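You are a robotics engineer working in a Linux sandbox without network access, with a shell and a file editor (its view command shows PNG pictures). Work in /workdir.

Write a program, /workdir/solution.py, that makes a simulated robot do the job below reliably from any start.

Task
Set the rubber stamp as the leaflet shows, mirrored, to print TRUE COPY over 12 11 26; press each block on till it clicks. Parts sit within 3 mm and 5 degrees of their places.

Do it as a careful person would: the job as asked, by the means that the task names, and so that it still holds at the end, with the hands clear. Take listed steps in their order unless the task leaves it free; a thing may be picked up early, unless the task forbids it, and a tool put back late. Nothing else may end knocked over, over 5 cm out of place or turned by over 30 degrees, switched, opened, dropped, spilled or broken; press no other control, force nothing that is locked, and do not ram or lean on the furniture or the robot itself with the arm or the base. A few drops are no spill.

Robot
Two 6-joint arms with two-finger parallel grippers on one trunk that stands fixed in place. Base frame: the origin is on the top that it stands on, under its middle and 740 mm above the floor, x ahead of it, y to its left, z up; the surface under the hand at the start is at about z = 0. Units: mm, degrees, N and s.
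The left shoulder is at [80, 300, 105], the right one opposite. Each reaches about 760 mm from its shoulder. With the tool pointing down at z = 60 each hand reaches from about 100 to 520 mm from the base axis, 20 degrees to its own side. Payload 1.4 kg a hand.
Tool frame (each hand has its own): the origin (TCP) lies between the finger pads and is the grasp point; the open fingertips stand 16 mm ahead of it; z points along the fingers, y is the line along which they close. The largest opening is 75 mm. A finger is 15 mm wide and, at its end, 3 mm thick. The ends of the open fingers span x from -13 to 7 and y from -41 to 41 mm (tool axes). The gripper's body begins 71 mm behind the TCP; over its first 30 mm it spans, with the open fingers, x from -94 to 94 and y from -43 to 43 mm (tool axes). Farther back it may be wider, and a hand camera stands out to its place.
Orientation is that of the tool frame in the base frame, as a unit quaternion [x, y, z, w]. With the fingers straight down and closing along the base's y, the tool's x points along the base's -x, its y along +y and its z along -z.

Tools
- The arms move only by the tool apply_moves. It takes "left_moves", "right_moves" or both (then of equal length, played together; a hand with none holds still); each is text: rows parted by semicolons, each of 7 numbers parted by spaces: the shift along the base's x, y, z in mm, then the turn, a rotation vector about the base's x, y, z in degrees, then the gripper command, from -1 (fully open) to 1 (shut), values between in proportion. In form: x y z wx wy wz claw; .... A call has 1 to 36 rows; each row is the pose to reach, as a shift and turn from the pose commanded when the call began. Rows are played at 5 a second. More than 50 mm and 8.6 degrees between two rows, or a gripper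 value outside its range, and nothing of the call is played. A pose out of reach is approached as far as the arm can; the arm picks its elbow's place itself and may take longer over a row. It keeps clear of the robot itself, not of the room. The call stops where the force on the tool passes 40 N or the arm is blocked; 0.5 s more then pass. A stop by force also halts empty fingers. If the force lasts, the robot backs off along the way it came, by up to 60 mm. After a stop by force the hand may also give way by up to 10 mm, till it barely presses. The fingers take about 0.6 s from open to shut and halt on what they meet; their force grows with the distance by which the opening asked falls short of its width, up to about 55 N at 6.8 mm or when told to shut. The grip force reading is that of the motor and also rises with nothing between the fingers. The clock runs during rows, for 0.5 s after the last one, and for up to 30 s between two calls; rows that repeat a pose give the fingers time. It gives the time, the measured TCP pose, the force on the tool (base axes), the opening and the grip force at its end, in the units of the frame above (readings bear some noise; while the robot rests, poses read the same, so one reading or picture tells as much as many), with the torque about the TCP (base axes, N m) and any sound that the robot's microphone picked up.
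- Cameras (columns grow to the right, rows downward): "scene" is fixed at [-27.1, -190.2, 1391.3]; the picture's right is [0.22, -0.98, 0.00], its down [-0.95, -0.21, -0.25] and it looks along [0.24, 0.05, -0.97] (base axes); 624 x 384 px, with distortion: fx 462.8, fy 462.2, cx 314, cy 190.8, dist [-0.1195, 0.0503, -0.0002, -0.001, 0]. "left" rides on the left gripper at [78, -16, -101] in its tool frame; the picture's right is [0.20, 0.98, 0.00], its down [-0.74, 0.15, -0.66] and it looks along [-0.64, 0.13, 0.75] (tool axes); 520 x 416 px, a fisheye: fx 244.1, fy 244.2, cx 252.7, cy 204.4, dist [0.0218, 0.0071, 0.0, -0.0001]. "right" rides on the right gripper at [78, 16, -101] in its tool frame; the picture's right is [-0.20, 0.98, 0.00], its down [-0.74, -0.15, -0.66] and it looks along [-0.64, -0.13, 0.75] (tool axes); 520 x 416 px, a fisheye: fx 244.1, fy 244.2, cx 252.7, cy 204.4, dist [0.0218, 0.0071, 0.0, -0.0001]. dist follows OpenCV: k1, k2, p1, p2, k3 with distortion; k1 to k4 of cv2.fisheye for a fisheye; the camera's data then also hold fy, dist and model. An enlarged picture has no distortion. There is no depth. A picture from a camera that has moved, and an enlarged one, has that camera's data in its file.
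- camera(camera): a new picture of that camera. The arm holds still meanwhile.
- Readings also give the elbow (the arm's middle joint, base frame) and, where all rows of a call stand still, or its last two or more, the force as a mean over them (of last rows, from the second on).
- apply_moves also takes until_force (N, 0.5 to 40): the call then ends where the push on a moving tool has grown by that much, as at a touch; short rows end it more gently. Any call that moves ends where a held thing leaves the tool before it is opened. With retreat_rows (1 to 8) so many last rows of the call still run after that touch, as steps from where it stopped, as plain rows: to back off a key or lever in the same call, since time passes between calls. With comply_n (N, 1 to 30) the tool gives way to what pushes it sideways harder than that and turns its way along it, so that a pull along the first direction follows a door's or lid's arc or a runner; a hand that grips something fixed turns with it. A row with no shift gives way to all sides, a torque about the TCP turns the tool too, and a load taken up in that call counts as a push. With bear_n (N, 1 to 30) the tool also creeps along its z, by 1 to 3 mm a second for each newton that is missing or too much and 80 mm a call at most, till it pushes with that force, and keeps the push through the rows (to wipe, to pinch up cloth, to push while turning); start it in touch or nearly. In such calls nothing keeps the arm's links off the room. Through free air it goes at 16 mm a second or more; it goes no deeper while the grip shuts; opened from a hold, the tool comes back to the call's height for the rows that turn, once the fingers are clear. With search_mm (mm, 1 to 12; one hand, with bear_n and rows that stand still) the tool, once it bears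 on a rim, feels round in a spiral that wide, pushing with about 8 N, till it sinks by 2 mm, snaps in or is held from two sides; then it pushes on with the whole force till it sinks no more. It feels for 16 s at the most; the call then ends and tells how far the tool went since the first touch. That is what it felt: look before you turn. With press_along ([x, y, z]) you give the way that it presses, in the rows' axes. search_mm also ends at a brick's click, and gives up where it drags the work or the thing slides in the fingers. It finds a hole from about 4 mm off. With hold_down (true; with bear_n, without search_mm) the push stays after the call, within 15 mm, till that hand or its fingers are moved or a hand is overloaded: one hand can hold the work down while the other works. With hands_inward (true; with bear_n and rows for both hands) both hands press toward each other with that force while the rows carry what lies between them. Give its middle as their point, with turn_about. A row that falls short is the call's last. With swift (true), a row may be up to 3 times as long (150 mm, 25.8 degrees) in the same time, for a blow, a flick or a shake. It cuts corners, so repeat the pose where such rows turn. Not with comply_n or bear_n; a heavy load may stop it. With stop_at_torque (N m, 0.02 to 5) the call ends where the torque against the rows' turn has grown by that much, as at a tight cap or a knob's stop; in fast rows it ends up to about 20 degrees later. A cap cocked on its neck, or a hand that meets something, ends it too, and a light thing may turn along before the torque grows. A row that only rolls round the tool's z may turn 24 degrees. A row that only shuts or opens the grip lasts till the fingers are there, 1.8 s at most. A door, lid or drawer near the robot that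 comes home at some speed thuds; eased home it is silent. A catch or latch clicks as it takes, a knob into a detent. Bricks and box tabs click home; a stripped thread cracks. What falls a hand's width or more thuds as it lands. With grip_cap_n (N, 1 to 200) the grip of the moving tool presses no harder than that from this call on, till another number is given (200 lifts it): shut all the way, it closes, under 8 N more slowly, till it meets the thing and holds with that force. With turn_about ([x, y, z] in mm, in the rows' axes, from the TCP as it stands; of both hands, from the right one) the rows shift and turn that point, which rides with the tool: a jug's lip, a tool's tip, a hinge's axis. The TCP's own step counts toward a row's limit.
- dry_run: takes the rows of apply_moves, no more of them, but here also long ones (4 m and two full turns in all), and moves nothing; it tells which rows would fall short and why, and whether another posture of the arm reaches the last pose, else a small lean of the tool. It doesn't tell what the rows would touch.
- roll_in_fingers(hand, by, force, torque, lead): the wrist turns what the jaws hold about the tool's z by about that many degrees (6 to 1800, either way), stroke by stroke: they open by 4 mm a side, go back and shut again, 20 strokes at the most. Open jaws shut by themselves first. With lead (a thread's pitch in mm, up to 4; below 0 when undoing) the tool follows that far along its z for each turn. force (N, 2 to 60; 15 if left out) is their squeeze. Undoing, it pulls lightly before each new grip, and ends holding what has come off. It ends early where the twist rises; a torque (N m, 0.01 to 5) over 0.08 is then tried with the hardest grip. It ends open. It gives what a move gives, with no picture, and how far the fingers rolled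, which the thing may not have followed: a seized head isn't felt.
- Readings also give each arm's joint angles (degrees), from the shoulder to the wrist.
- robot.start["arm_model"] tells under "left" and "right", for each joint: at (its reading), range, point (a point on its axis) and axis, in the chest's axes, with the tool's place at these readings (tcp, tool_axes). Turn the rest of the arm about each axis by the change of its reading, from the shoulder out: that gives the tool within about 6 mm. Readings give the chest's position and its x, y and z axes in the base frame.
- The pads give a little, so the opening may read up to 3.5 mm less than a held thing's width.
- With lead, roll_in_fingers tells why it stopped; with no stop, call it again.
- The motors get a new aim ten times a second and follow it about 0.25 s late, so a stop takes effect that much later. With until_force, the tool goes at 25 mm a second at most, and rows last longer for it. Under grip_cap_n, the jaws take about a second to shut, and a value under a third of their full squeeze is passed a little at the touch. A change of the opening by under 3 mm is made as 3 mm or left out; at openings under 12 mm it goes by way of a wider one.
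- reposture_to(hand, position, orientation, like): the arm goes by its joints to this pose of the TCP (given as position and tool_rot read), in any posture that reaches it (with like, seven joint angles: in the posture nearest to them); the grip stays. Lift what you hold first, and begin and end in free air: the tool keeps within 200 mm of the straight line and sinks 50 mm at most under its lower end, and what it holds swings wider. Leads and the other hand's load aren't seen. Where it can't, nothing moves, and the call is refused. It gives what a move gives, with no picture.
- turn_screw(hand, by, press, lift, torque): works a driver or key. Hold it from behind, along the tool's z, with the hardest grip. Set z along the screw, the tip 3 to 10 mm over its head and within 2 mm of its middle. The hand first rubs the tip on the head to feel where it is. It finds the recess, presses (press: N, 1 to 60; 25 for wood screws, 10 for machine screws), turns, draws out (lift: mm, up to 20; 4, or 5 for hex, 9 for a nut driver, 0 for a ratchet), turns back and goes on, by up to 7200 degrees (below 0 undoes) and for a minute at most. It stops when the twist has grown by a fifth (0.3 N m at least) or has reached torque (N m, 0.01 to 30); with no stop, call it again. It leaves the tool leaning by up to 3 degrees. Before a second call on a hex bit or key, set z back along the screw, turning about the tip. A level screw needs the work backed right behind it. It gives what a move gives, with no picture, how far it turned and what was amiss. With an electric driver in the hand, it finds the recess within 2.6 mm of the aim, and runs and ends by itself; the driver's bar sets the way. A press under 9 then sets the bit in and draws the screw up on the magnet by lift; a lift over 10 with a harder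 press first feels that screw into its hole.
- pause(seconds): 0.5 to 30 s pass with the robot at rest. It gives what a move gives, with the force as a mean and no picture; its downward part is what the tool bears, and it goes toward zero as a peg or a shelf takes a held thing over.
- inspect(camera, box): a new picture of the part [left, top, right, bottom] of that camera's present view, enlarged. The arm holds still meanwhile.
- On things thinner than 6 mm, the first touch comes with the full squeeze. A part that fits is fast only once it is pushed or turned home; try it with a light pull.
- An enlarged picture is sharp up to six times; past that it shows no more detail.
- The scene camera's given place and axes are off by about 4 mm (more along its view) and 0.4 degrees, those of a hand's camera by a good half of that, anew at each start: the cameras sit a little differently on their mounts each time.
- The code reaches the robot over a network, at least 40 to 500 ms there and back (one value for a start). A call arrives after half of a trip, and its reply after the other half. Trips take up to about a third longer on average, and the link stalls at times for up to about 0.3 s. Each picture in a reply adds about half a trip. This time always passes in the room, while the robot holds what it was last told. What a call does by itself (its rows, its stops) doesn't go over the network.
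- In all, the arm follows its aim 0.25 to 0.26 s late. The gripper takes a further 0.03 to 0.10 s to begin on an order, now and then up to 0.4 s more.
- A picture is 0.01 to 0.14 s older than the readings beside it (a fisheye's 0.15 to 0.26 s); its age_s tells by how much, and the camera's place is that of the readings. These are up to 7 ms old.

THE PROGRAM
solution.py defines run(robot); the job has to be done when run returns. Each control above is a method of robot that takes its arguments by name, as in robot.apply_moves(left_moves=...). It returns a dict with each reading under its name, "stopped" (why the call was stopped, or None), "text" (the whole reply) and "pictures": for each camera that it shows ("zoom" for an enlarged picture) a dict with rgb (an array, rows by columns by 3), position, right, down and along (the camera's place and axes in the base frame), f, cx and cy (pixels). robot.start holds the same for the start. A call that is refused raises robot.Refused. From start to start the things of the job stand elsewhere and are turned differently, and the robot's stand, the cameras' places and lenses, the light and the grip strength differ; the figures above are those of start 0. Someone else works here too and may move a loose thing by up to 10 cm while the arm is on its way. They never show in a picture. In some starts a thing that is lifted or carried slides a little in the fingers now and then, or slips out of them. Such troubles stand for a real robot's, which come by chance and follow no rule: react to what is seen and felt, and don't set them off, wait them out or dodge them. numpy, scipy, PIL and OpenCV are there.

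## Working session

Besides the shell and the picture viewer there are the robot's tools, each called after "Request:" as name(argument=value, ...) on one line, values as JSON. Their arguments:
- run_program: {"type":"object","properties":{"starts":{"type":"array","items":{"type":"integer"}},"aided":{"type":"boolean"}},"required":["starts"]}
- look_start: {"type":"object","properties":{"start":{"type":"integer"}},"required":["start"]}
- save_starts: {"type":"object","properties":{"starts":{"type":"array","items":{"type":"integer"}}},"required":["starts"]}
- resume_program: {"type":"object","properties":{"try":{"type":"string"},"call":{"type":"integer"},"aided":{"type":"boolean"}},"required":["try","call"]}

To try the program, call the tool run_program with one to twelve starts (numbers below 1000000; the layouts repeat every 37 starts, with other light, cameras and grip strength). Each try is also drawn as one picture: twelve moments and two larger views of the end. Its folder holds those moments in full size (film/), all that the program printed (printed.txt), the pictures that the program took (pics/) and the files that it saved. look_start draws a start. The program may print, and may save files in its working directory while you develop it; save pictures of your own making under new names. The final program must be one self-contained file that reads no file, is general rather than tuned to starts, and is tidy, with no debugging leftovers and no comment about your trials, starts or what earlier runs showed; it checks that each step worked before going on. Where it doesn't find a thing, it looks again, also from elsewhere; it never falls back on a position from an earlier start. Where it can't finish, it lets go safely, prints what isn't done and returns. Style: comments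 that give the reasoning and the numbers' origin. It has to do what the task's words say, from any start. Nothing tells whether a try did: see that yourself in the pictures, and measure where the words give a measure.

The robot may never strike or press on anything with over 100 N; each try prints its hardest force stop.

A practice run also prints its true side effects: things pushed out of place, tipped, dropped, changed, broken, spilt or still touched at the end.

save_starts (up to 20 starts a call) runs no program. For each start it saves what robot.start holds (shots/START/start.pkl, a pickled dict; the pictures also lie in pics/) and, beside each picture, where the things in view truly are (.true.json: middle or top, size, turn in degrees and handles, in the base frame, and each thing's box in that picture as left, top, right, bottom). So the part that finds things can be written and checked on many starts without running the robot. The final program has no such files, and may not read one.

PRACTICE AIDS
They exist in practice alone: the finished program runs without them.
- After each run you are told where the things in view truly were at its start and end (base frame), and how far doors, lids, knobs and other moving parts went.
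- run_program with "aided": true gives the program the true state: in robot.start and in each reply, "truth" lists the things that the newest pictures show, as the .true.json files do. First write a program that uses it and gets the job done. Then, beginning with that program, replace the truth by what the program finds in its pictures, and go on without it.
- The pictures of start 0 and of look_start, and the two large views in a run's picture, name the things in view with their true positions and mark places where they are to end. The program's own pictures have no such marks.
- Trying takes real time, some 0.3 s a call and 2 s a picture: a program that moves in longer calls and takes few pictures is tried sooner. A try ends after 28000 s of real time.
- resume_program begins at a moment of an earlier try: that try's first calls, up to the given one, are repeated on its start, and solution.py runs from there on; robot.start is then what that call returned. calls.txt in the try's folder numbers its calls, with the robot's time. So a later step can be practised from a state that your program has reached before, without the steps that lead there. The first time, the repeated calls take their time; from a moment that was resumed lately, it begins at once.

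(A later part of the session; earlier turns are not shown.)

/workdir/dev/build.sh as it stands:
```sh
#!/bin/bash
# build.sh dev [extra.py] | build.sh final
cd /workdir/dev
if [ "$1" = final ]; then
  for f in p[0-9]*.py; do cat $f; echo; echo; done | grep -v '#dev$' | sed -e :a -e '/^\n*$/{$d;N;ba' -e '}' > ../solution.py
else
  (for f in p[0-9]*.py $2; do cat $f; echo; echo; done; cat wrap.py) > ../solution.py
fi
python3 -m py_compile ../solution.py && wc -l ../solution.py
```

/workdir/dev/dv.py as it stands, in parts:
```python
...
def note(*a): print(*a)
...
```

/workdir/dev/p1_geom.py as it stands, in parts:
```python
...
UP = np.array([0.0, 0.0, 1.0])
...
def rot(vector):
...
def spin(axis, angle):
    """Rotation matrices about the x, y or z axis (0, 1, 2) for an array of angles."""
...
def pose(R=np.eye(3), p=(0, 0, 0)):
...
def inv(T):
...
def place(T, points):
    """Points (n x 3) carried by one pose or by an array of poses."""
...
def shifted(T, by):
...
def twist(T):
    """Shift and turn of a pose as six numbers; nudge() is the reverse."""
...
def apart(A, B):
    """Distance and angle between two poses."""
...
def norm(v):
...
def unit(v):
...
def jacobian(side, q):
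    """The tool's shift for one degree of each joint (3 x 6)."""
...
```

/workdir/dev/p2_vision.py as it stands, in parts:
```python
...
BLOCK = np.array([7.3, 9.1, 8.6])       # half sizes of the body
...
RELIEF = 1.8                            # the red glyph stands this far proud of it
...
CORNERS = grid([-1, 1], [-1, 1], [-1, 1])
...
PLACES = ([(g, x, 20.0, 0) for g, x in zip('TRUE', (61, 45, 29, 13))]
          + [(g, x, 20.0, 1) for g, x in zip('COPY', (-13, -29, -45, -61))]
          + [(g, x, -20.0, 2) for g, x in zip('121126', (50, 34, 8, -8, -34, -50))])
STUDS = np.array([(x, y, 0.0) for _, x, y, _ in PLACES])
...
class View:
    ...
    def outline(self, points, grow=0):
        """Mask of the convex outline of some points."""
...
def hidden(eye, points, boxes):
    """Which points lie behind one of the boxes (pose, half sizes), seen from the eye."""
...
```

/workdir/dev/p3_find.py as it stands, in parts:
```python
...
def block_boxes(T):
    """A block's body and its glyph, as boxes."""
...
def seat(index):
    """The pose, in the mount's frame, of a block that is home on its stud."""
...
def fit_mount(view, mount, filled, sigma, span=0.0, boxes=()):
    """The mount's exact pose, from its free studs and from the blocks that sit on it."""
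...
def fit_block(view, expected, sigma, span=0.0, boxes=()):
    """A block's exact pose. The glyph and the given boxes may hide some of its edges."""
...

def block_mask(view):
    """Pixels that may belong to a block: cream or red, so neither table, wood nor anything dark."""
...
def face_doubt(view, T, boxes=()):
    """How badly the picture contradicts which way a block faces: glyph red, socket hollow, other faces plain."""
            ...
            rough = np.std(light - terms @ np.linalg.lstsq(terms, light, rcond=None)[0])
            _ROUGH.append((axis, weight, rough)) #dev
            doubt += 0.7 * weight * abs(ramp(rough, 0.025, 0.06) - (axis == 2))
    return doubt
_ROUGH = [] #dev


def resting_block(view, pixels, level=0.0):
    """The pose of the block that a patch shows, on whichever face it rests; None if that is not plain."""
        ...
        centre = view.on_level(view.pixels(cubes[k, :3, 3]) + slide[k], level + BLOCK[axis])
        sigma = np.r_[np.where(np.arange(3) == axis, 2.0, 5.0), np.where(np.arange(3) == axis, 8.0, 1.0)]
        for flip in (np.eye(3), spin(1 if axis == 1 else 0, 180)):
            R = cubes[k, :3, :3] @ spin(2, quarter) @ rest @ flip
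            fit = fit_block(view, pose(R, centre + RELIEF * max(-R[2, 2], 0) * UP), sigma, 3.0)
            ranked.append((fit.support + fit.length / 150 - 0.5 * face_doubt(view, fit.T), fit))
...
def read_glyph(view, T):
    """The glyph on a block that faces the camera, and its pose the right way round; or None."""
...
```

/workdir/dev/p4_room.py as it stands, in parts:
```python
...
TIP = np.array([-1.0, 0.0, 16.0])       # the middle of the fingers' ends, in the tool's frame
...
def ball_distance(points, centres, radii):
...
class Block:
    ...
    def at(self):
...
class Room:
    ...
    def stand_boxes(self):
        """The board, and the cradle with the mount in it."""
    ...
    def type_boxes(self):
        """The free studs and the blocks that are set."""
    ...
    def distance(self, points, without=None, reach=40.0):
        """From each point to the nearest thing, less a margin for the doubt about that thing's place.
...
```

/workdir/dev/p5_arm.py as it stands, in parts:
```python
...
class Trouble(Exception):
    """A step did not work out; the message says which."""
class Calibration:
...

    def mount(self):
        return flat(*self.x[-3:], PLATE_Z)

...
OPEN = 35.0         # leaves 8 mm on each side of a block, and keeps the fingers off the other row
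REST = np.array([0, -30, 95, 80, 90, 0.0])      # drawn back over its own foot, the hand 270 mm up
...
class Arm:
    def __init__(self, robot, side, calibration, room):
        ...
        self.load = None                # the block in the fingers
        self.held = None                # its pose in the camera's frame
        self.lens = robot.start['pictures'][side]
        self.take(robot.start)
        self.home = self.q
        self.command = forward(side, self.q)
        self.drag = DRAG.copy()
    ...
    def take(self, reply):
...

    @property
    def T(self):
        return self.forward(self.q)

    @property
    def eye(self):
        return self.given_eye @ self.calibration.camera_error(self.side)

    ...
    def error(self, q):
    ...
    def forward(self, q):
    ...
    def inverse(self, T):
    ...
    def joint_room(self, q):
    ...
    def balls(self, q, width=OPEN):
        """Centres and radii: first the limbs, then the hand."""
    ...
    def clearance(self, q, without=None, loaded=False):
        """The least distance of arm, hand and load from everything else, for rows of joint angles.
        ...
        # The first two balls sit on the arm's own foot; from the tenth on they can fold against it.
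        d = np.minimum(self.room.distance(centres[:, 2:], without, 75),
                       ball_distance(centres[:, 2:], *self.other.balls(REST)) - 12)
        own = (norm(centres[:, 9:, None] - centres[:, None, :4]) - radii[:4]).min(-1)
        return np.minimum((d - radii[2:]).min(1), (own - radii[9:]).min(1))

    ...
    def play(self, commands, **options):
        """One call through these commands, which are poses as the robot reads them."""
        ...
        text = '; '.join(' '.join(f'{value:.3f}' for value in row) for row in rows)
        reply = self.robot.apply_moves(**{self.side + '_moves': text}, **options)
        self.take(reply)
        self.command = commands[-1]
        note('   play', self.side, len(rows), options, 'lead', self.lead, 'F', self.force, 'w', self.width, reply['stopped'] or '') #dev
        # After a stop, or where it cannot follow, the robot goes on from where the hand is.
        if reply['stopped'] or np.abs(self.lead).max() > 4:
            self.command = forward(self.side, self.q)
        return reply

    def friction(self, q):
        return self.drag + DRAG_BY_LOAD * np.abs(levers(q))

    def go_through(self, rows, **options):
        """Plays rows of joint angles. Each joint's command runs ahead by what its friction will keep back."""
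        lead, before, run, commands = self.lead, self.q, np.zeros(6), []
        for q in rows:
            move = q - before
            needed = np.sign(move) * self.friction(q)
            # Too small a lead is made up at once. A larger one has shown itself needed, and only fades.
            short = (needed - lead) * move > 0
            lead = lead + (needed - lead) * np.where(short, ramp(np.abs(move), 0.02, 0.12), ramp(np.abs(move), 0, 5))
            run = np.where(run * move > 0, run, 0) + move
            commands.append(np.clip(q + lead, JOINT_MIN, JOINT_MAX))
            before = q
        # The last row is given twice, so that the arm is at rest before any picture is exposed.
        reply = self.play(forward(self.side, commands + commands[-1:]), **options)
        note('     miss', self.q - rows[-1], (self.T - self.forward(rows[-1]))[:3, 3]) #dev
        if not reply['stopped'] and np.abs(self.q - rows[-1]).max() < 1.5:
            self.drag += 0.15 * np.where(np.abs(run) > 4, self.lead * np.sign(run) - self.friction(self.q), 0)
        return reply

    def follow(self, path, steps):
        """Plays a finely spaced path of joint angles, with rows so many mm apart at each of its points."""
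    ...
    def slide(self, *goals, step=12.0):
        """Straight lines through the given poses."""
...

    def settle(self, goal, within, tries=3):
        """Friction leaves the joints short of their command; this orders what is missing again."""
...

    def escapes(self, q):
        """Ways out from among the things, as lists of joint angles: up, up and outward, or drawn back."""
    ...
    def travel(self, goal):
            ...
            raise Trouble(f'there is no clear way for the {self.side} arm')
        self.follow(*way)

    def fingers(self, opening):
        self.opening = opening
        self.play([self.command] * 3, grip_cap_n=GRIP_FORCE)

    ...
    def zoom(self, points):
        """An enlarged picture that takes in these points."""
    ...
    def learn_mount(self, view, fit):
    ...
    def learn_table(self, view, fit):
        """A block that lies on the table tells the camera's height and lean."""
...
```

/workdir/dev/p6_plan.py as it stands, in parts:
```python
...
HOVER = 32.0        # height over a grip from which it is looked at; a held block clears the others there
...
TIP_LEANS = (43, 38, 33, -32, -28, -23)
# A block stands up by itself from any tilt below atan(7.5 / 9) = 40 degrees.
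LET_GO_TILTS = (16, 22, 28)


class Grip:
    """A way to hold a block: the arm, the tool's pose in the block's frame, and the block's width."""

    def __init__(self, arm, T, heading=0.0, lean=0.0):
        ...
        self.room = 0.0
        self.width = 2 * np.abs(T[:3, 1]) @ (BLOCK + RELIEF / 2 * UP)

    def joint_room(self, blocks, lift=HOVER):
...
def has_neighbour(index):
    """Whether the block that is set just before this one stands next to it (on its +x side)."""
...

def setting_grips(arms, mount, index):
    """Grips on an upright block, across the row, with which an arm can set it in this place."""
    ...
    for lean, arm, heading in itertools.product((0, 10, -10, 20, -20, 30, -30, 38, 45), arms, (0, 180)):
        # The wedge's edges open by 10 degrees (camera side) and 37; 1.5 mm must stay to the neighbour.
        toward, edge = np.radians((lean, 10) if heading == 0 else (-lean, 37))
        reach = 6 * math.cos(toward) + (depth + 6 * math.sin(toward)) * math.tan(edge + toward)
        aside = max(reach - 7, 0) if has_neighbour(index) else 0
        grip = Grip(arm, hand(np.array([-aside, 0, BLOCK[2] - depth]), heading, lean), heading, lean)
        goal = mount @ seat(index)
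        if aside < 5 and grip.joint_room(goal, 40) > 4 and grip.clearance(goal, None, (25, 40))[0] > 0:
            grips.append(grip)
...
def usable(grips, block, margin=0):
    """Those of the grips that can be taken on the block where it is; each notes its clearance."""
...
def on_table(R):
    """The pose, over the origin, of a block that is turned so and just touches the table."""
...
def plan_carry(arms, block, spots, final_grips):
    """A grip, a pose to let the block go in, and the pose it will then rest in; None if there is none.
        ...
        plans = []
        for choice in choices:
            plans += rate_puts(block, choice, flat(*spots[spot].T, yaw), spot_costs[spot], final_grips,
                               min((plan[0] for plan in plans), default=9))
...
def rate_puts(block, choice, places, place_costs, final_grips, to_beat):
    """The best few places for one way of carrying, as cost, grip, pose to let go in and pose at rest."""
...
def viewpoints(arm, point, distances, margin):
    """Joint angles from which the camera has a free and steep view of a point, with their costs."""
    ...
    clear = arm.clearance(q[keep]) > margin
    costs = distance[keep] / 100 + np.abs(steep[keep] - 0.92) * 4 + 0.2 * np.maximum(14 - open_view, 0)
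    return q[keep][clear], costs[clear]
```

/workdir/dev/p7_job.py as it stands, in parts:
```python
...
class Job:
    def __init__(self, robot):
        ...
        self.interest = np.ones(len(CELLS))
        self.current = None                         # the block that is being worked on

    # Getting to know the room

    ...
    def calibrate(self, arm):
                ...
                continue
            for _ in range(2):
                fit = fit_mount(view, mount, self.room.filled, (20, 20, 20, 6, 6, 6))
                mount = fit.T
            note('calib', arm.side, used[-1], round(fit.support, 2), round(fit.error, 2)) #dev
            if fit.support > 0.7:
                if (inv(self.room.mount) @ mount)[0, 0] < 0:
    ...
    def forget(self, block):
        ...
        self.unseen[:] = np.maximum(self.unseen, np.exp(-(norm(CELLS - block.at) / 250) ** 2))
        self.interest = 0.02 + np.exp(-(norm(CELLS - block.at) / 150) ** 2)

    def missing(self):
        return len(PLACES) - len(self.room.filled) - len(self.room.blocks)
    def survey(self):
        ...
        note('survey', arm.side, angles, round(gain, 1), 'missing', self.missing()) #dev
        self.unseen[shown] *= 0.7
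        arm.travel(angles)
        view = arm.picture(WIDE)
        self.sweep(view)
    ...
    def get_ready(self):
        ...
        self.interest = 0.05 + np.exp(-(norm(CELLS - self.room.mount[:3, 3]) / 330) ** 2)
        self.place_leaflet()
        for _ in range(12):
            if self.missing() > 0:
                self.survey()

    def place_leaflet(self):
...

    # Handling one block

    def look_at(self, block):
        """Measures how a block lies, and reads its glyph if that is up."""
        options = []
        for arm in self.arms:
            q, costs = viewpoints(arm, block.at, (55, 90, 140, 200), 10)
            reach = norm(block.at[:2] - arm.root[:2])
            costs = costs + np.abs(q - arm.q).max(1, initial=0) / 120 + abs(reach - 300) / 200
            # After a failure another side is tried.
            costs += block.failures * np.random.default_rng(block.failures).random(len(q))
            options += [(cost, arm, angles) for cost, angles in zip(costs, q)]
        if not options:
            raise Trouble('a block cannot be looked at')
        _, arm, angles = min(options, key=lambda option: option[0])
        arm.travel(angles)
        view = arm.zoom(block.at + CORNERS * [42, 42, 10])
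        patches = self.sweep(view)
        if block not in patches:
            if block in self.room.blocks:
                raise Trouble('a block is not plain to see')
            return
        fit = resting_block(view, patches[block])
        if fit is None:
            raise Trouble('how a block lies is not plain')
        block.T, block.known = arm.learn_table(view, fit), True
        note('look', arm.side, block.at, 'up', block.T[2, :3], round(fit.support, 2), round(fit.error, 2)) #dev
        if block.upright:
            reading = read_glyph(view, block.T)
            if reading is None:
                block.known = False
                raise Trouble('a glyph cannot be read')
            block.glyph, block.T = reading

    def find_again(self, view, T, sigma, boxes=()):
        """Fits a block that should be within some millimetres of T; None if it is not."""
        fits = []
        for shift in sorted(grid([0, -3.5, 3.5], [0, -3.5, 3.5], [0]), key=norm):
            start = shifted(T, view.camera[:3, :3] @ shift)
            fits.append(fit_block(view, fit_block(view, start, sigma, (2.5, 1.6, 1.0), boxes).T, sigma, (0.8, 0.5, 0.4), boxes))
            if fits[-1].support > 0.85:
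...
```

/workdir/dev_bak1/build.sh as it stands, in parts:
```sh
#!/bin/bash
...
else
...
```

View /tmp/m.png

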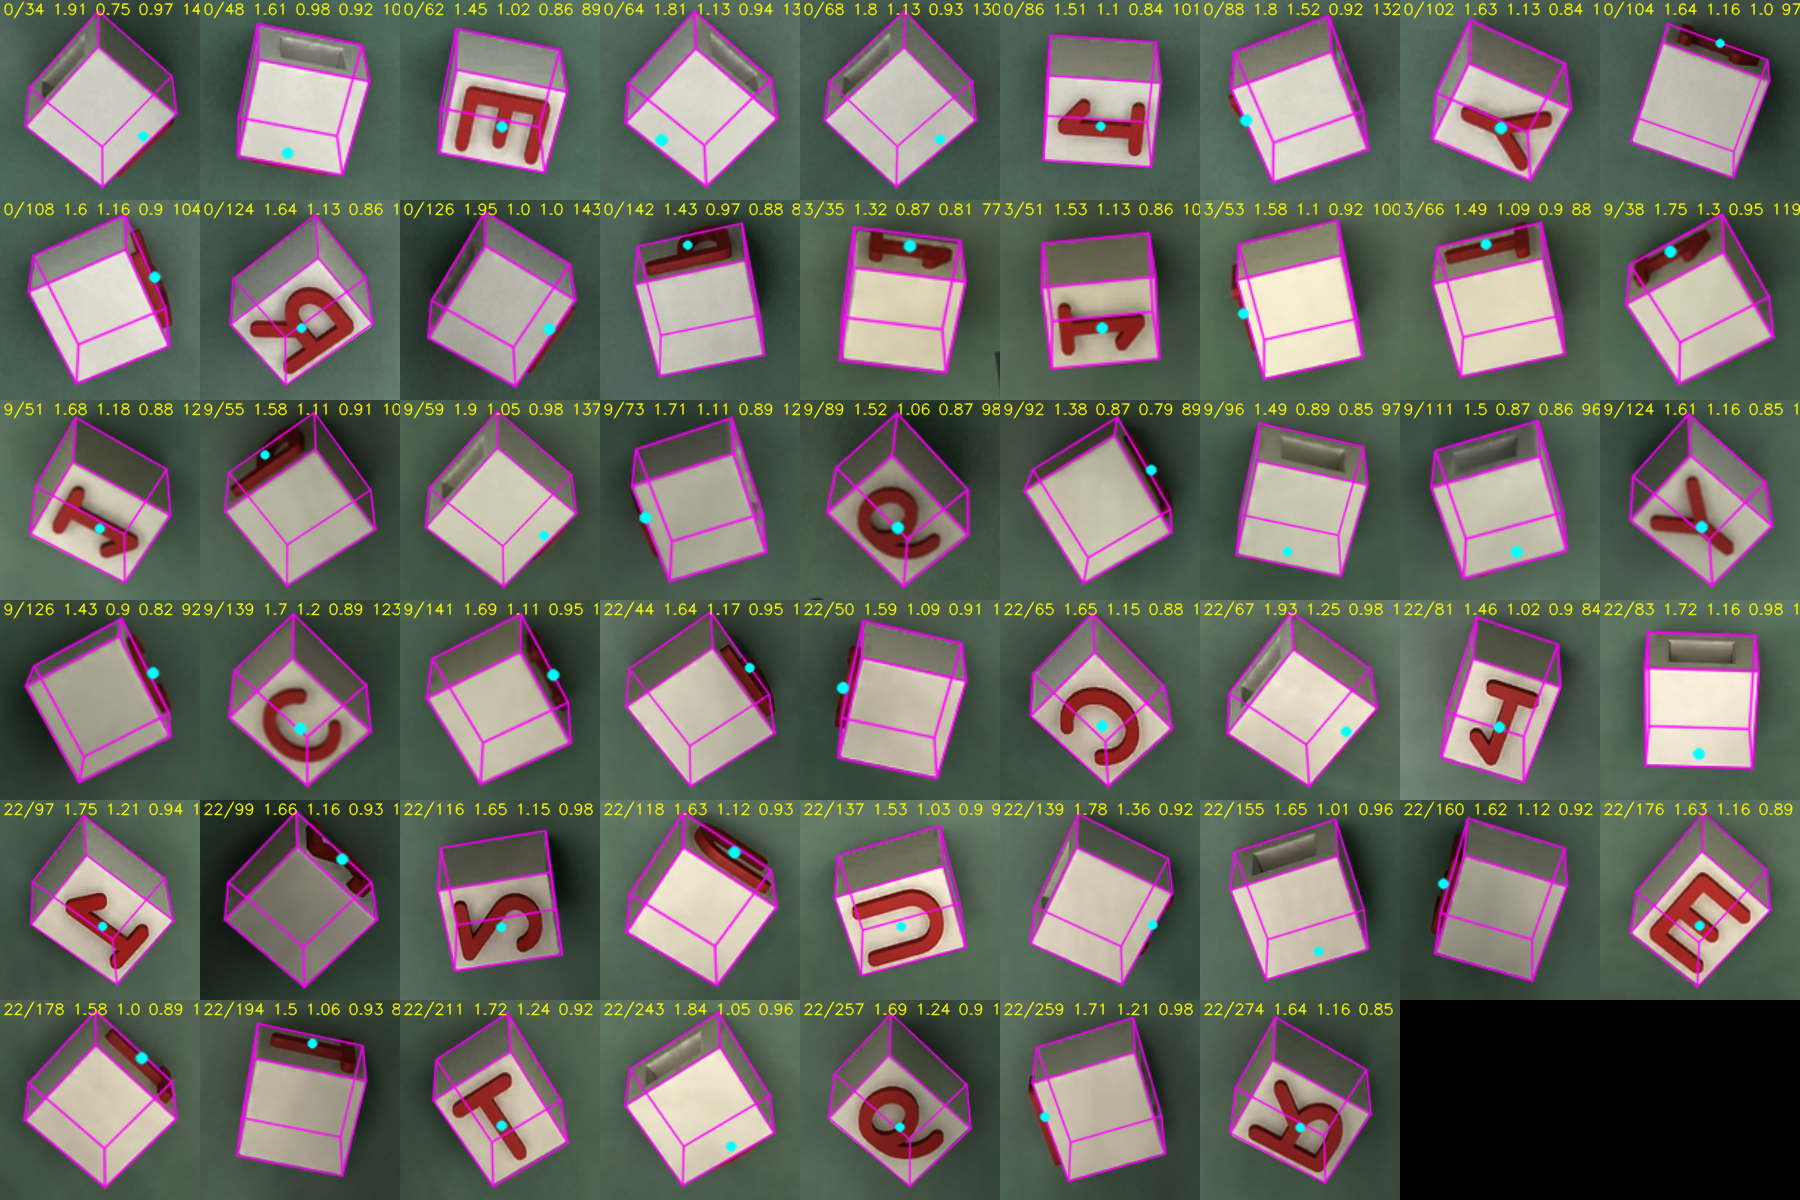

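```bash
cd /workdir/dev; python3 - <<'EOF'
s=open('p3_find.py').read()
s=s.replace("            _ROUGH.append((axis, weight, rough)) #dev\n","").replace("_ROUGH = [] #dev\n","")
s=s.replace("            doubt += 0.7 * weight * abs(ramp(rough, 0.025, 0.06) - (axis == 2))","            doubt += 0.7 * weight * abs(ramp(rough, 0.035, 0.075) - (axis == 2))    # plain 0.02, socket 0.12")
s=s.replace('''def block_mask(view):''','''def on_face(T, slide, turn, lift, tilt):
    """Sigmas for fit_block of a block that can slide and turn on a face, the one nearest to level in T."""
    normal = np.arange(3) == np.abs(T[2, :3]).argmax()
    return np.r_[np.where(normal, lift, slide), np.where(normal, turn, tilt)]


def block_mask(view):''')
s=s.replace('''        sigma = np.r_[np.where(np.arange(3) == axis, 2.0, 5.0), np.where(np.arange(3) == axis, 8.0, 1.0)]
''','').replace('''            fit = fit_block(view, pose(R, centre + RELIEF * max(-R[2, 2], 0) * UP), sigma, 3.0)''','''            fit = fit_block(view, pose(R, centre + RELIEF * max(-R[2, 2], 0) * UP), on_face(R, 5, 8, 2, 1), 3.0)''')
open('p3_find.py','w').write(s)

s=open('p5_arm.py').read()
s=s.replace('''        self.held = None                # its pose in the camera's frame
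''','''        self.held = None                # its pose in the camera's frame
        self.origin = None              # the tool's pose where it was taken
        self.clicks = 0
        self.in_step = True             # self.command is known to be the robot's own
''')
s=s.replace('''        d = np.minimum(self.room.distance(centres[:, 2:], without, 75),
                       ball_distance(centres[:, 2:], *self.other.balls(REST)) - 12)
        own = (norm(centres[:, 9:, None] - centres[:, None, :4]) - radii[:4]).min(-1)
''','''        # The robot's own guard wants up to 35 mm more to the other arm than these balls do, and 8 to itself.
        d = np.minimum(self.room.distance(centres[:, 2:], without, 75),
                       ball_distance(centres[:, 2:], *self.other.balls(REST)) - 35)
        own = (norm(centres[:, 9:, None] - centres[:, None, :4]) - radii[:4]).min(-1) - 8
''')
a=s.index("        reply = self.robot.apply_moves("); b=s.index("    def friction(self, q):")
s=s[:a]+'''        try:
            reply = self.robot.apply_moves(**{self.side + '_moves': text}, **options)
        except self.robot.Refused as refusal:
            raise Trouble(f'a move of the {self.side} arm was refused: {refusal}')
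        self.take(reply)
        self.command = commands[-1]
        self.clicks += any(sound in str(reply.get('heard')) for sound in ('snap', 'click'))
        note('   play', self.side, len(rows), options, 'lead', self.lead, 'F', self.force, 'w', self.width, reply['stopped'] or '') #dev
        # After a stop, or where it cannot follow, the robot goes on from where the hand is.
        short = 'out of reach' in reply['text']
        if short: note('   SHORT', [v for k, v in reply.items() if 'out of reach' in k]) #dev
        if reply['stopped'] or short or np.abs(self.lead).max() > 5:
            self.command = forward(self.side, self.q)
            self.in_step &= 'now the measured one' in reply['text']
        return reply

    def fall_in_step(self):
        """Rows count from the robot's last command. If that is in doubt, this sets it anew (in free air)."""
        if not self.in_step:
            self.in_step = True
            T = forward(self.side, self.q)
            try:
                self.take(self.robot.reposture_to(
                    hand=self.side, position=T[:3, 3].tolist(), like=np.insert(self.q, 2, 0).tolist(),
                    orientation=Rotation.from_matrix(T[:3, :3]).as_quat().tolist()))
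                self.command = T
                note('   in step', self.lead) #dev
            except self.robot.Refused:
                note('   in step refused') #dev
                self.in_step = False

'''+s[b:]
a=s.index("    def settle("); b=s.index("    def escapes(")
s=s[:a]+'''    def settle(self, goal, within):
        """Friction leaves the fingers 1 to 4 mm off. This makes that up with the least turn of the joints."""
        for attempt in range(3):
            miss = place(goal, TIP) - place(self.T, TIP)
            note('     settle', attempt, round(norm(miss), 1), miss) #dev
            if not within < norm(miss) < 8:         # more than that is not friction's doing
                break
            move = np.linalg.pinv(jacobian(self.side, self.q)) @ miss
            # A joint under its whole lead creeps on when others move, so the first try slackens them all.
            lead = np.maximum(self.lead * np.sign(move) * (attempt > 0), 0.6 * self.friction(self.q))
            lead = np.where(np.abs(move) > 0.04, np.sign(move) * lead, self.lead / 2)
            self.play(forward(self.side, [self.q + move + lead] * 2))
        return place(goal, TIP) - place(self.T, TIP)

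'''+s[b:]
s=s.replace('''        self.follow(*way)

''','''        self.follow(*way)
        if self.load is None and self.clearance(self.q[None])[0] > 10:
            self.fall_in_step()

''')
open('p5_arm.py','w').write(s)

s=open('p6_plan.py').read()
s=s.replace('''        self.width = 2 * np.abs(T[:3, 1]) @ (BLOCK + RELIEF / 2 * UP)
''','''        self.width = block_width(inv(T))
''')
s=s.replace('''class Grip:
''','''def block_width(T):
    """How far apart the fingers are when they touch a block that has this pose in the tool's frame."""
    return 2 * np.abs(T[1, :3]) @ (BLOCK + RELIEF / 2 * UP)


def squared(T):
    """A block's pose in the tool's frame once the fingers have turned it square and pushed it to their middle."""
    k = np.abs(T[1, :3]).argmax()
    axis = np.cross(T[:3, k] * np.sign(T[1, k]), [0, 1, 0])
    R = rot(unit(axis) * math.degrees(math.asin(norm(axis)))) @ T[:3, :3]
    return pose(R, (T[0, 3], -RELIEF / 2 * R[1, 2], T[2, 3]))


class Grip:
''')
s=s.replace("        aside = max(reach - 7, 0) if has_neighbour(index) else 0\n","        aside = max(reach - 6.5, 0) if has_neighbour(index) else 0\n").replace("1.5 mm must stay to the neighbour","2 mm must stay to the neighbour").replace("if aside < 5 and","if aside < 5.5 and")
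s=s.replace('''        for choice in choices:
            plans += rate_puts(block, choice,''','''        for *choice, cost in choices:
            # After a failure, chance gives other ways their turn.
            choice.append(cost + 0.3 * min(block.failures, 3) * CHANCE.random())
            plans += rate_puts(block, choice,''')
s=s.replace('''LET_GO_TILTS = (16, 22, 28)
''','''LET_GO_TILTS = (16, 22, 28)
CHANCE = np.random.default_rng(0)
''').replace("atan(7.5 / 9) = 40 degrees","atan(7.3 / 9) = 39 degrees")
s=s.replace("np.abs(steep[keep] - 0.92) * 4","np.abs(steep[keep] - 0.89) * 4")
open('p6_plan.py','w').write(s)

s=open('p7_job.py').read()
s=s.replace('''            for _ in range(2):
                fit = fit_mount(view, mount, self.room.filled, (20, 20, 20, 6, 6, 6))
                mount = fit.T
            note('calib', arm.side, used[-1], round(fit.support, 2), round(fit.error, 2)) #dev
            if fit.support > 0.7:''','''            for _ in range(2):
                fit = fit_mount(view, mount, self.room.filled, (20, 20, 20, 6, 6, 6))
                mount = fit.T
            note('calib', arm.side, used[-1], round(fit.support, 2), round(fit.length)) #dev
            if fit.support > 0.6:''')
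s=s.replace('''        self.current = None                         # the block that is being worked on
''','''        self.current = None                         # the block that is being worked on
        self.searches = 0                           # wide looks since a block was last lost
''')
s=s.replace('''        self.interest = 0.02 + np.exp(-(norm(CELLS - block.at) / 150) ** 2)
''','''        self.interest = 0.02 + np.exp(-(norm(CELLS - block.at) / 150) ** 2)
        self.searches = 0
''')
s=s.replace('''        self.unseen[shown] *= 0.7
''','''        self.unseen[shown] *= 0.7
        self.searches += 1
''')
s=s.replace('''        self.place_leaflet()
        for _ in range(12):
            if self.missing() > 0:
                self.survey()
''','''        self.place_leaflet()
''')
s=s[:s.index("    # Handling one block")]+'''    # Handling one block

    def look_at(self, block):
        """Measures how a block lies, and reads its glyph if that is up."""
        options = []
        for arm in self.arms:
            q, costs = viewpoints(arm, block.at, (55, 90, 140, 200), 10)
            reach = norm(block.at[:2] - arm.root[:2])
            costs = costs + np.abs(q - arm.q).max(1, initial=0) / 120 + abs(reach - 300) / 200
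            costs += min(block.failures, 3) * CHANCE.random(len(q))     # after a failure, from another side
            options += [(cost, arm, angles) for cost, angles in zip(costs, q)]
        if not options:
            raise Trouble('a block cannot be looked at')
        _, arm, angles = min(options, key=lambda option: option[0])
        arm.travel(angles)
        view = arm.zoom(block.at + CORNERS * [42, 42, 10])
        patches = self.sweep(view)
        if block not in patches:
            if block in self.room.blocks:
                raise Trouble('a block is not plain to see')
            return
        fit = resting_block(view, patches[block])
        if fit is None:
            raise Trouble('how a block lies is not plain')
        block.T, block.known, block.glyph = arm.learn_table(view, fit), True, None
        note('look', arm.side, block.at, 'up', block.T[2, :3]) #dev
        if block.upright:
            reading = read_glyph(view, block.T)
            if reading is None:
                block.known = False
                raise Trouble('a glyph cannot be read')
            block.glyph, block.T = reading

    def confirm(self, arm, block):
        """From just over the grip: the block is still there, turned as it was, with the glyph that was read."""
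        view = arm.zoom(block.at + CORNERS * [34, 34, 12])
        self.sweep(view)
        if block not in self.room.blocks:
            raise Trouble('a block has been moved')
        boxes = [box for b in self.room.blocks if b is not block for box in block_boxes(b.T)] + self.room.stand_boxes()
        if hidden(view.eye, place(block.T, CORNERS * BLOCK * 0.8), boxes).mean() > 0.4:
            note('   hidden from the hover') #dev
            return      # from here it is behind something, so the last look has to do
        fit = fit_block(view, block.T, on_face(block.T, 3, 4, 1.5, 1), 7.0, boxes)
        note('   confirm', round(fit.support, 2), round(fit.length), round(face_doubt(view, fit.T, boxes), 2), twist(inv(block.T) @ fit.T)) #dev
        plain = fit.support > 0.6 and fit.length > 30 and face_doubt(view, fit.T, boxes) < 0.9
        reading = read_glyph(view, fit.T) if plain and block.glyph else None
        if not plain or reading and (reading[0] != block.glyph or apart(reading[1], fit.T)[1] > 90):
            block.known = False
            raise Trouble('a block is no longer as it was seen')
        block.T = arm.learn_table(view, fit)

    def pick(self, block, grip):
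        arm = grip.arm
        arm.travel(arm.inverse(shifted(block.T @ grip.T, HOVER * UP)))
        self.confirm(arm, block)
        if grip.clearance(block.T, block)[0] < min(grip.room, 0) - 2.5:
            raise Trouble('something is in the way of the fingers')
        goal = block.T @ grip.T
        arm.slide(shifted(goal, HOVER * 0.6 * UP), goal, step=10)
        if norm(arm.settle(goal, 1.7)) > 5:
            block.known = False
            raise Trouble('the fingers did not get down round a block')
        arm.fingers(0.0)
        in_hand = squared(inv(arm.T) @ block.T)
        note('   gripped', twist(inv(goal) @ arm.T), round(arm.width - block_width(in_hand), 1)) #dev
        # The pads give by about 0.7 mm.
        if not -2.5 < arm.width - block_width(in_hand) < 1:
            block.known = False
            raise Trouble('the fingers did not close on a block as they should')
        arm.load, arm.held, arm.origin = block, inv(arm.eye) @ in_hand, arm.T
        self.room.blocks.remove(block)
        arm.slide(shifted(arm.T, HOVER * UP))

    def measure_load(self, arm, view):
        """The block may have slid or swung between the fingers, so it is measured where it is held."""
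        in_hand = squared(arm.eye @ arm.held)
        sigma = on_face(spin(0, 90) @ in_hand[:3, :3], 2.5, 6, 0.7, 1.2)
        boxes = [self.room.type_boxes()[k] for k in self.room.filled]
        fits = []
        for swing in (0, 14, -14, 28, -28):
            fits.append(fit_block(view, arm.T @ pose(spin(1, swing) @ in_hand[:3, :3], in_hand[:3, 3]), sigma, 5.0, boxes))
            if fits[-1].support > 0.85 and fits[-1].length > 30:
                break
        fit = max(fits, key=lambda fit: fit.length * fit.support)
        note('   held', len(fits), round(fit.support, 2), round(fit.length), twist(inv(arm.T @ in_hand) @ fit.T), np.sqrt(np.diag(fit.covariance))) #dev
        if fit.support < 0.6 or fit.length < 15:
            return False
        arm.held = inv(arm.T @ arm.eye) @ fit.T
        return True

    def let_go(self, arm, rest):
        block, arm.load = arm.load, None
        block.T, block.known = rest, False
        self.room.blocks.append(block)
        arm.fingers(OPEN)
        arm.slide(shifted(arm.T, HOVER * UP))

    def put_down(self, arm, tool, rest):
        """Lets the load go from this pose of the tool, but as low as it must be to touch the table."""
        arm.travel(arm.inverse(shifted(tool, HOVER * UP)))
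        view = arm.zoom(np.concatenate([place(arm.T, TIP + 16 * CORNERS), rest[:3, 3] + CORNERS * [28, 28, 8]]))
        self.measure_load(arm, view)
        view.covered |= view.outline(place(arm.carried, CORNERS * (BLOCK + 4)))
        self.sweep(view)
        if any(norm(block.at - rest[:3, 3]) < 22 for block in self.room.blocks):
            raise Trouble('the place for a block is no longer free')
        put = tool @ inv(arm.grip)
        goal = shifted(tool, np.clip(on_table(put[:3, :3])[2, 3] - put[2, 3], -3, 15) * UP)
        arm.slide(shifted(goal, 5 * UP))
        arm.slide(shifted(goal, -1.0 * UP), step=4)
        note('   down', (arm.T - goal)[:3, 3], 'up', arm.carried[2, :3]) #dev
        self.let_go(arm, rest)

    # Setting a block

    def see_mount(self, arm, index, boxes):
        """A picture of the fingers and of the mount round one place, and the mount's pose as it shows it."""
        room = self.room
        around = place(room.mount, np.clip(STUDS[index] * [1, 0, 0] + CORNERS * [45, 30, 0], -70, 70) + 8 * UP)
        view = arm.zoom(np.concatenate([around, place(arm.T, TIP + 13 * CORNERS)]))
        fit = fit_mount(view, room.mount, room.filled, (2.5, 2.5, 2, 0.7, 0.7, 0.9), 7.0, boxes)
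        note('   mount', round(fit.support, 2), round(fit.length), twist(inv(room.mount) @ fit.T), np.sqrt(np.diag(fit.covariance))) #dev
        if fit.support < 0.5 or fit.length < 60:
            raise Trouble('the mount is not plain to see')
        self.calibration.loosen_mount()
        return view, arm.learn_mount(view, fit)[0]

    def offer(self, arm, index):
        """Steers the load from over its place to 3 mm over its stud; gives that place's pose, or None."""
        # It goes down well clear of its neighbour, 1.4 mm from its place, and only then moves up to it.
        aside = -3.0 * has_neighbour(index)
        arm.travel(arm.inverse(self.room.mount @ shifted(seat(index), [aside, 0, 36]) @ arm.grip))
        view, mount = self.see_mount(arm, index, block_boxes(arm.carried))
        if not self.measure_load(arm, view):
            raise Trouble('the block is not plain to see in the fingers')
        home = mount @ seat(index)
        over, beside, goal = (home @ pose(p=p) @ arm.grip for p in ((aside, 0, 25), (aside, 0, 9), (0, 0, 9)))
        grip = Grip(arm, arm.grip)
        note('   off', twist(inv(home) @ arm.carried), 'tip', place(arm.grip, TIP), 'reach', round(finger_reach(arm.grip), 1)) #dev
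        if grip.joint_room(home, 9) < 1 or grip.clearance(home, None, (25,))[0] < -3 \\
                or aside and finger_reach(arm.grip) > 9 + arm.load.failures:
            raise Trouble('the block sits badly in the fingers')
        arm.slide(over, beside, goal, step=6)
        miss = home[:3, :3].T @ arm.settle(goal, 1.2)
        note('   offered', twist(inv(home) @ arm.carried)) #dev
        return home if norm(miss) < 4 else None

    def press(self, arm, index):
        """Presses the load on its stud. False if it is still free and has been lifted clear again."""
        home, clicks = self.offer(arm, index), arm.clicks
        if home is not None:
            # The stiffest fit takes 25 N. The spiral finds the stud if the socket has met its rim.
            reply = arm.play([arm.command] * 3, bear_n=30, search_mm=3, press_along=[0, 0, -1])
            note('   pressed', twist(inv(home) @ arm.carried), reply['stopped'], [v for k, v in reply.items() if 'went since' in k], 'w', arm.width) #dev
            if arm.clicks > clicks:
                return True
            # A block that is on its stud must not be pulled at, for the mount lies loose in its cradle.
            view, mount = self.see_mount(arm, index, block_boxes(arm.carried))
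            self.measure_load(arm, view)
            note('   no click', twist(inv(mount @ seat(index)) @ arm.carried)) #dev
            if place(inv(mount @ seat(index)), arm.carried[:3, 3])[2] < 4:
                arm.play([arm.command] * 6, bear_n=30, press_along=[0, 0, -1])
                return True
        arm.slide(shifted(arm.T, 25 * UP))
        return False

    def set_block(self, block, grip, index):
        arm, room = grip.arm, self.room
        self.pick(block, grip)
        clicks = arm.clicks
        if not any(self.press(arm, index) for _ in range(3)):
            raise Trouble('a block did not go on its stud')
        arm.load = None
        room.filled.add(index)
        arm.fingers(OPEN)
        arm.slide(shifted(arm.T, HOVER * UP))
        others = [room.type_boxes()[k] for k in room.filled - {index}]
        view, mount = self.see_mount(arm, index, [])
        fit = fit_block(view, mount @ seat(index), (0.7, 0.7, 3, 2, 2, 2), 4.0, others)
        note('SET', index, block.glyph, 'click', arm.clicks - clicks, round(fit.support, 2), round(fit.length), twist(inv(mount @ seat(index)) @ fit.T)) #dev

    # The whole

    def spots(self, block):
        """Places on the table with bare table all round them."""
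        bare = CELLS[self.bare, :2]
        ringed = (norm(bare[:, None] - bare) < 40).sum(1) >= 8
        return np.concatenate([bare[ringed & (bare[:, 0] > 90)], [block.at[:2]]])

    def advance(self):
        """One step toward filling the next place."""
        room, index = self.room, len(self.room.filled)
        blocks = [b for b in room.blocks if b.glyph == PLACES[index][0]] or [b for b in room.blocks if b.glyph is None]
        if self.missing() > 0 and self.searches < (10 if blocks else 30):
            self.survey()
            return
        if not blocks:
            for block in room.blocks:
                block.known, block.glyph = False, None
            self.searches, self.unseen[:] = 0, 1
            raise Trouble(f'no block with the {PLACES[index][0]} was found')
        self.current = block = min(blocks, key=lambda b: (b.failures, b is not self.current, b.at[1]))
        if not block.known:
            self.look_at(block)
            return
        final = setting_grips(self.arms, room.mount, index)
        grips = usable(final, block) if block.glyph else []
        if grips:
            self.set_block(block, grips[block.failures // 2 % len(grips)], index)
            return
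        plan = plan_carry(self.arms, block, self.spots(block), final)
        if plan is None:
            block.known = False
            raise Trouble('there is no way to take a block')
        grip, put, rest = plan
        self.pick(block, grip)
        self.put_down(grip.arm, put @ grip.T, rest)

    def recover(self):
        """Leaves both hands empty, open and clear of things. A block still held goes back where it was."""
        for arm in self.arms:
            if arm.load is not None and arm.width < 10:
                arm.load.T = arm.T * [[1], [1], [0], [1]]
                self.forget(arm.load)
                arm.load = None
            if arm.load is not None:
                arm.slide(shifted(arm.T, max(50 - arm.T[2, 3], 5) * UP))
                self.put_down(arm, arm.origin, arm.load.T)
            if arm.opening != OPEN:
                arm.fingers(OPEN)
            if arm.clearance(arm.q[None])[0] < 10:
                arm.follow(np.linspace(arm.q, arm.escapes(arm.q)[1][0], 12), np.full(12, 12.0))

    def work(self):
        troubles, shaken = 0, False
        while len(self.room.filled) < len(PLACES):
            try:
                if shaken:
                    self.recover()
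                shaken = False
                self.advance()
            except Trouble as trouble:
                note('TROUBLE', trouble) #dev
                troubles, shaken = troubles + 1, True
                if self.current is not None:
                    self.current.failures += 1
                if troubles > 14:
                    raise


def run(robot):
    job = Job(robot)
    try:
        job.get_ready()
        job.work()
    except Trouble as trouble:
        print('Not done:', trouble, len(job.room.filled))
    for arm in job.arms:
        arm.travel(REST)
'''
open('p7_job.py','w').write(s)

s=open('p5_arm.py').read()
s=s.replace('''    def mount(self):
''','''    def loosen_mount(self):
        """The mount has a millimetre of play in its cradle."""
        self.P[-3:, -3:] += np.diag(np.square([0.4, 0.4, 0.2]))

    def mount(self):
''')
s=s.replace('''    @property
    def root(self):''','''    @property
    def carried(self):
        """The held block's pose."""
        return self.T @ self.eye @ self.held

    @property
    def root(self):''')
open('p5_arm.py','w').write(s)

s=open('p6_plan.py').read()
s=s.replace('''def setting_grips(arms, mount, index):''','''def finger_reach(T):
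    """How far the fingers reach toward the neighbour below the block's top, for a tool pose in the block's frame."""
    # The wedge's end is 12 mm wide; its edges open by 10 degrees on the camera's side and by 37 on the other.
    back = np.arange(0, 25, 0.5)[:, None]
    rim = place(T, np.concatenate([TIP + [6, 0, 0] + back * [0.176, 0, -1], TIP - [6, 0, 0] - back * [0.754, 0, 1]]))
    return rim[rim[:, 2] < BLOCK[2], 0].max(initial=0)


def setting_grips(arms, mount, index):''')
a=s.index("        # The wedge's edges open by 10 degrees (camera"); b=s.index("        goal = mount @ seat(index)")
s=s[:a]+'''        # The neighbour begins at 8.7; 2 mm are left for the grip's error.
        T = hand((BLOCK[2] - depth) * UP, heading, lean)
        aside = max(finger_reach(T) - 6.5, 0) if has_neighbour(index) else 0
        grip = Grip(arm, shifted(T, [-aside, 0, 0]), heading, lean)
'''+s[b:]
open('p6_plan.py','w').write(s)
EOF
cat > /tmp/a.py <<'EOF'
exec(open('dv.py').read())
for h in (0,180): print(h,[(l,round(finger_reach(hand(1.6*UP,h,l)),1)) for l in (0,10,-10,20,-20,30,-30,38,45)])
T=pose(rot([3,20,5]),(1,2,3)); print(squared(T), on_face(spin(0,90)@squared(T)[:3,:3],2.5,6,.7,1.2))
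EOF
python3 - < /tmp/a.py; ./build.sh dev; cat kall.sh; (timeout 500 python3 kin.py 3 5 & timeout 500 python3 kin.py 22 12; wait)
```

```text
0 [(0, np.float64(7.1)), (10, np.float64(8.7)), (-10, np.float64(5.9)), (20, np.float64(10.7)), (-20, np.float64(5.6)), (30, np.float64(13.4)), (-30, np.float64(5.2)), (38, np.float64(16.4)), (45, np.float64(20.0))]
180 [(0, np.float64(10.9)), (10, np.float64(8.8)), (-10, np.float64(14.2)), (20, np.float64(7.1)), (-20, np.float64(19.3)), (30, np.float64(5.7)), (-30, np.float64(28.3)), (38, np.float64(4.7)), (45, np.float64(4.2))]
[[ 0.94 -0.    0.34  1.  ]
 [ 0.    1.    0.   -0.  ]
 [-0.34  0.    0.94  3.  ]
 [ 0.    0.    0.    1.  ]] [2.5 0.7 2.5 1.2 6.  1.2]
1948 ../solution.py
export OMP_NUM_THREADS=1 OPENBLAS_NUM_THREADS=1; (python3 kin.py 0 2 4 6 8 10 12 14 16 18 20 22 > /tmp/k1.txt 2>&1 &  python3 kin.py 1 3 5 7 9 11 13 15 17 19 21 23 > /tmp/k2.txt 2>&1; wait); cat /tmp/k1.txt /tmp/k2.txt | sort -n | sed "s/, ('none', '.')//g; s/np.False_/lying/g; s/np.True_/upright/g; s/\.0//g"
22 set 14 carries 16 t 18 []
3 set 14 carries 20 t 27 []
12 set 12 carries 20 t 27 [('none', 'R'), ('none', '1')]
5 set 14 carries 20 t 22 []
```

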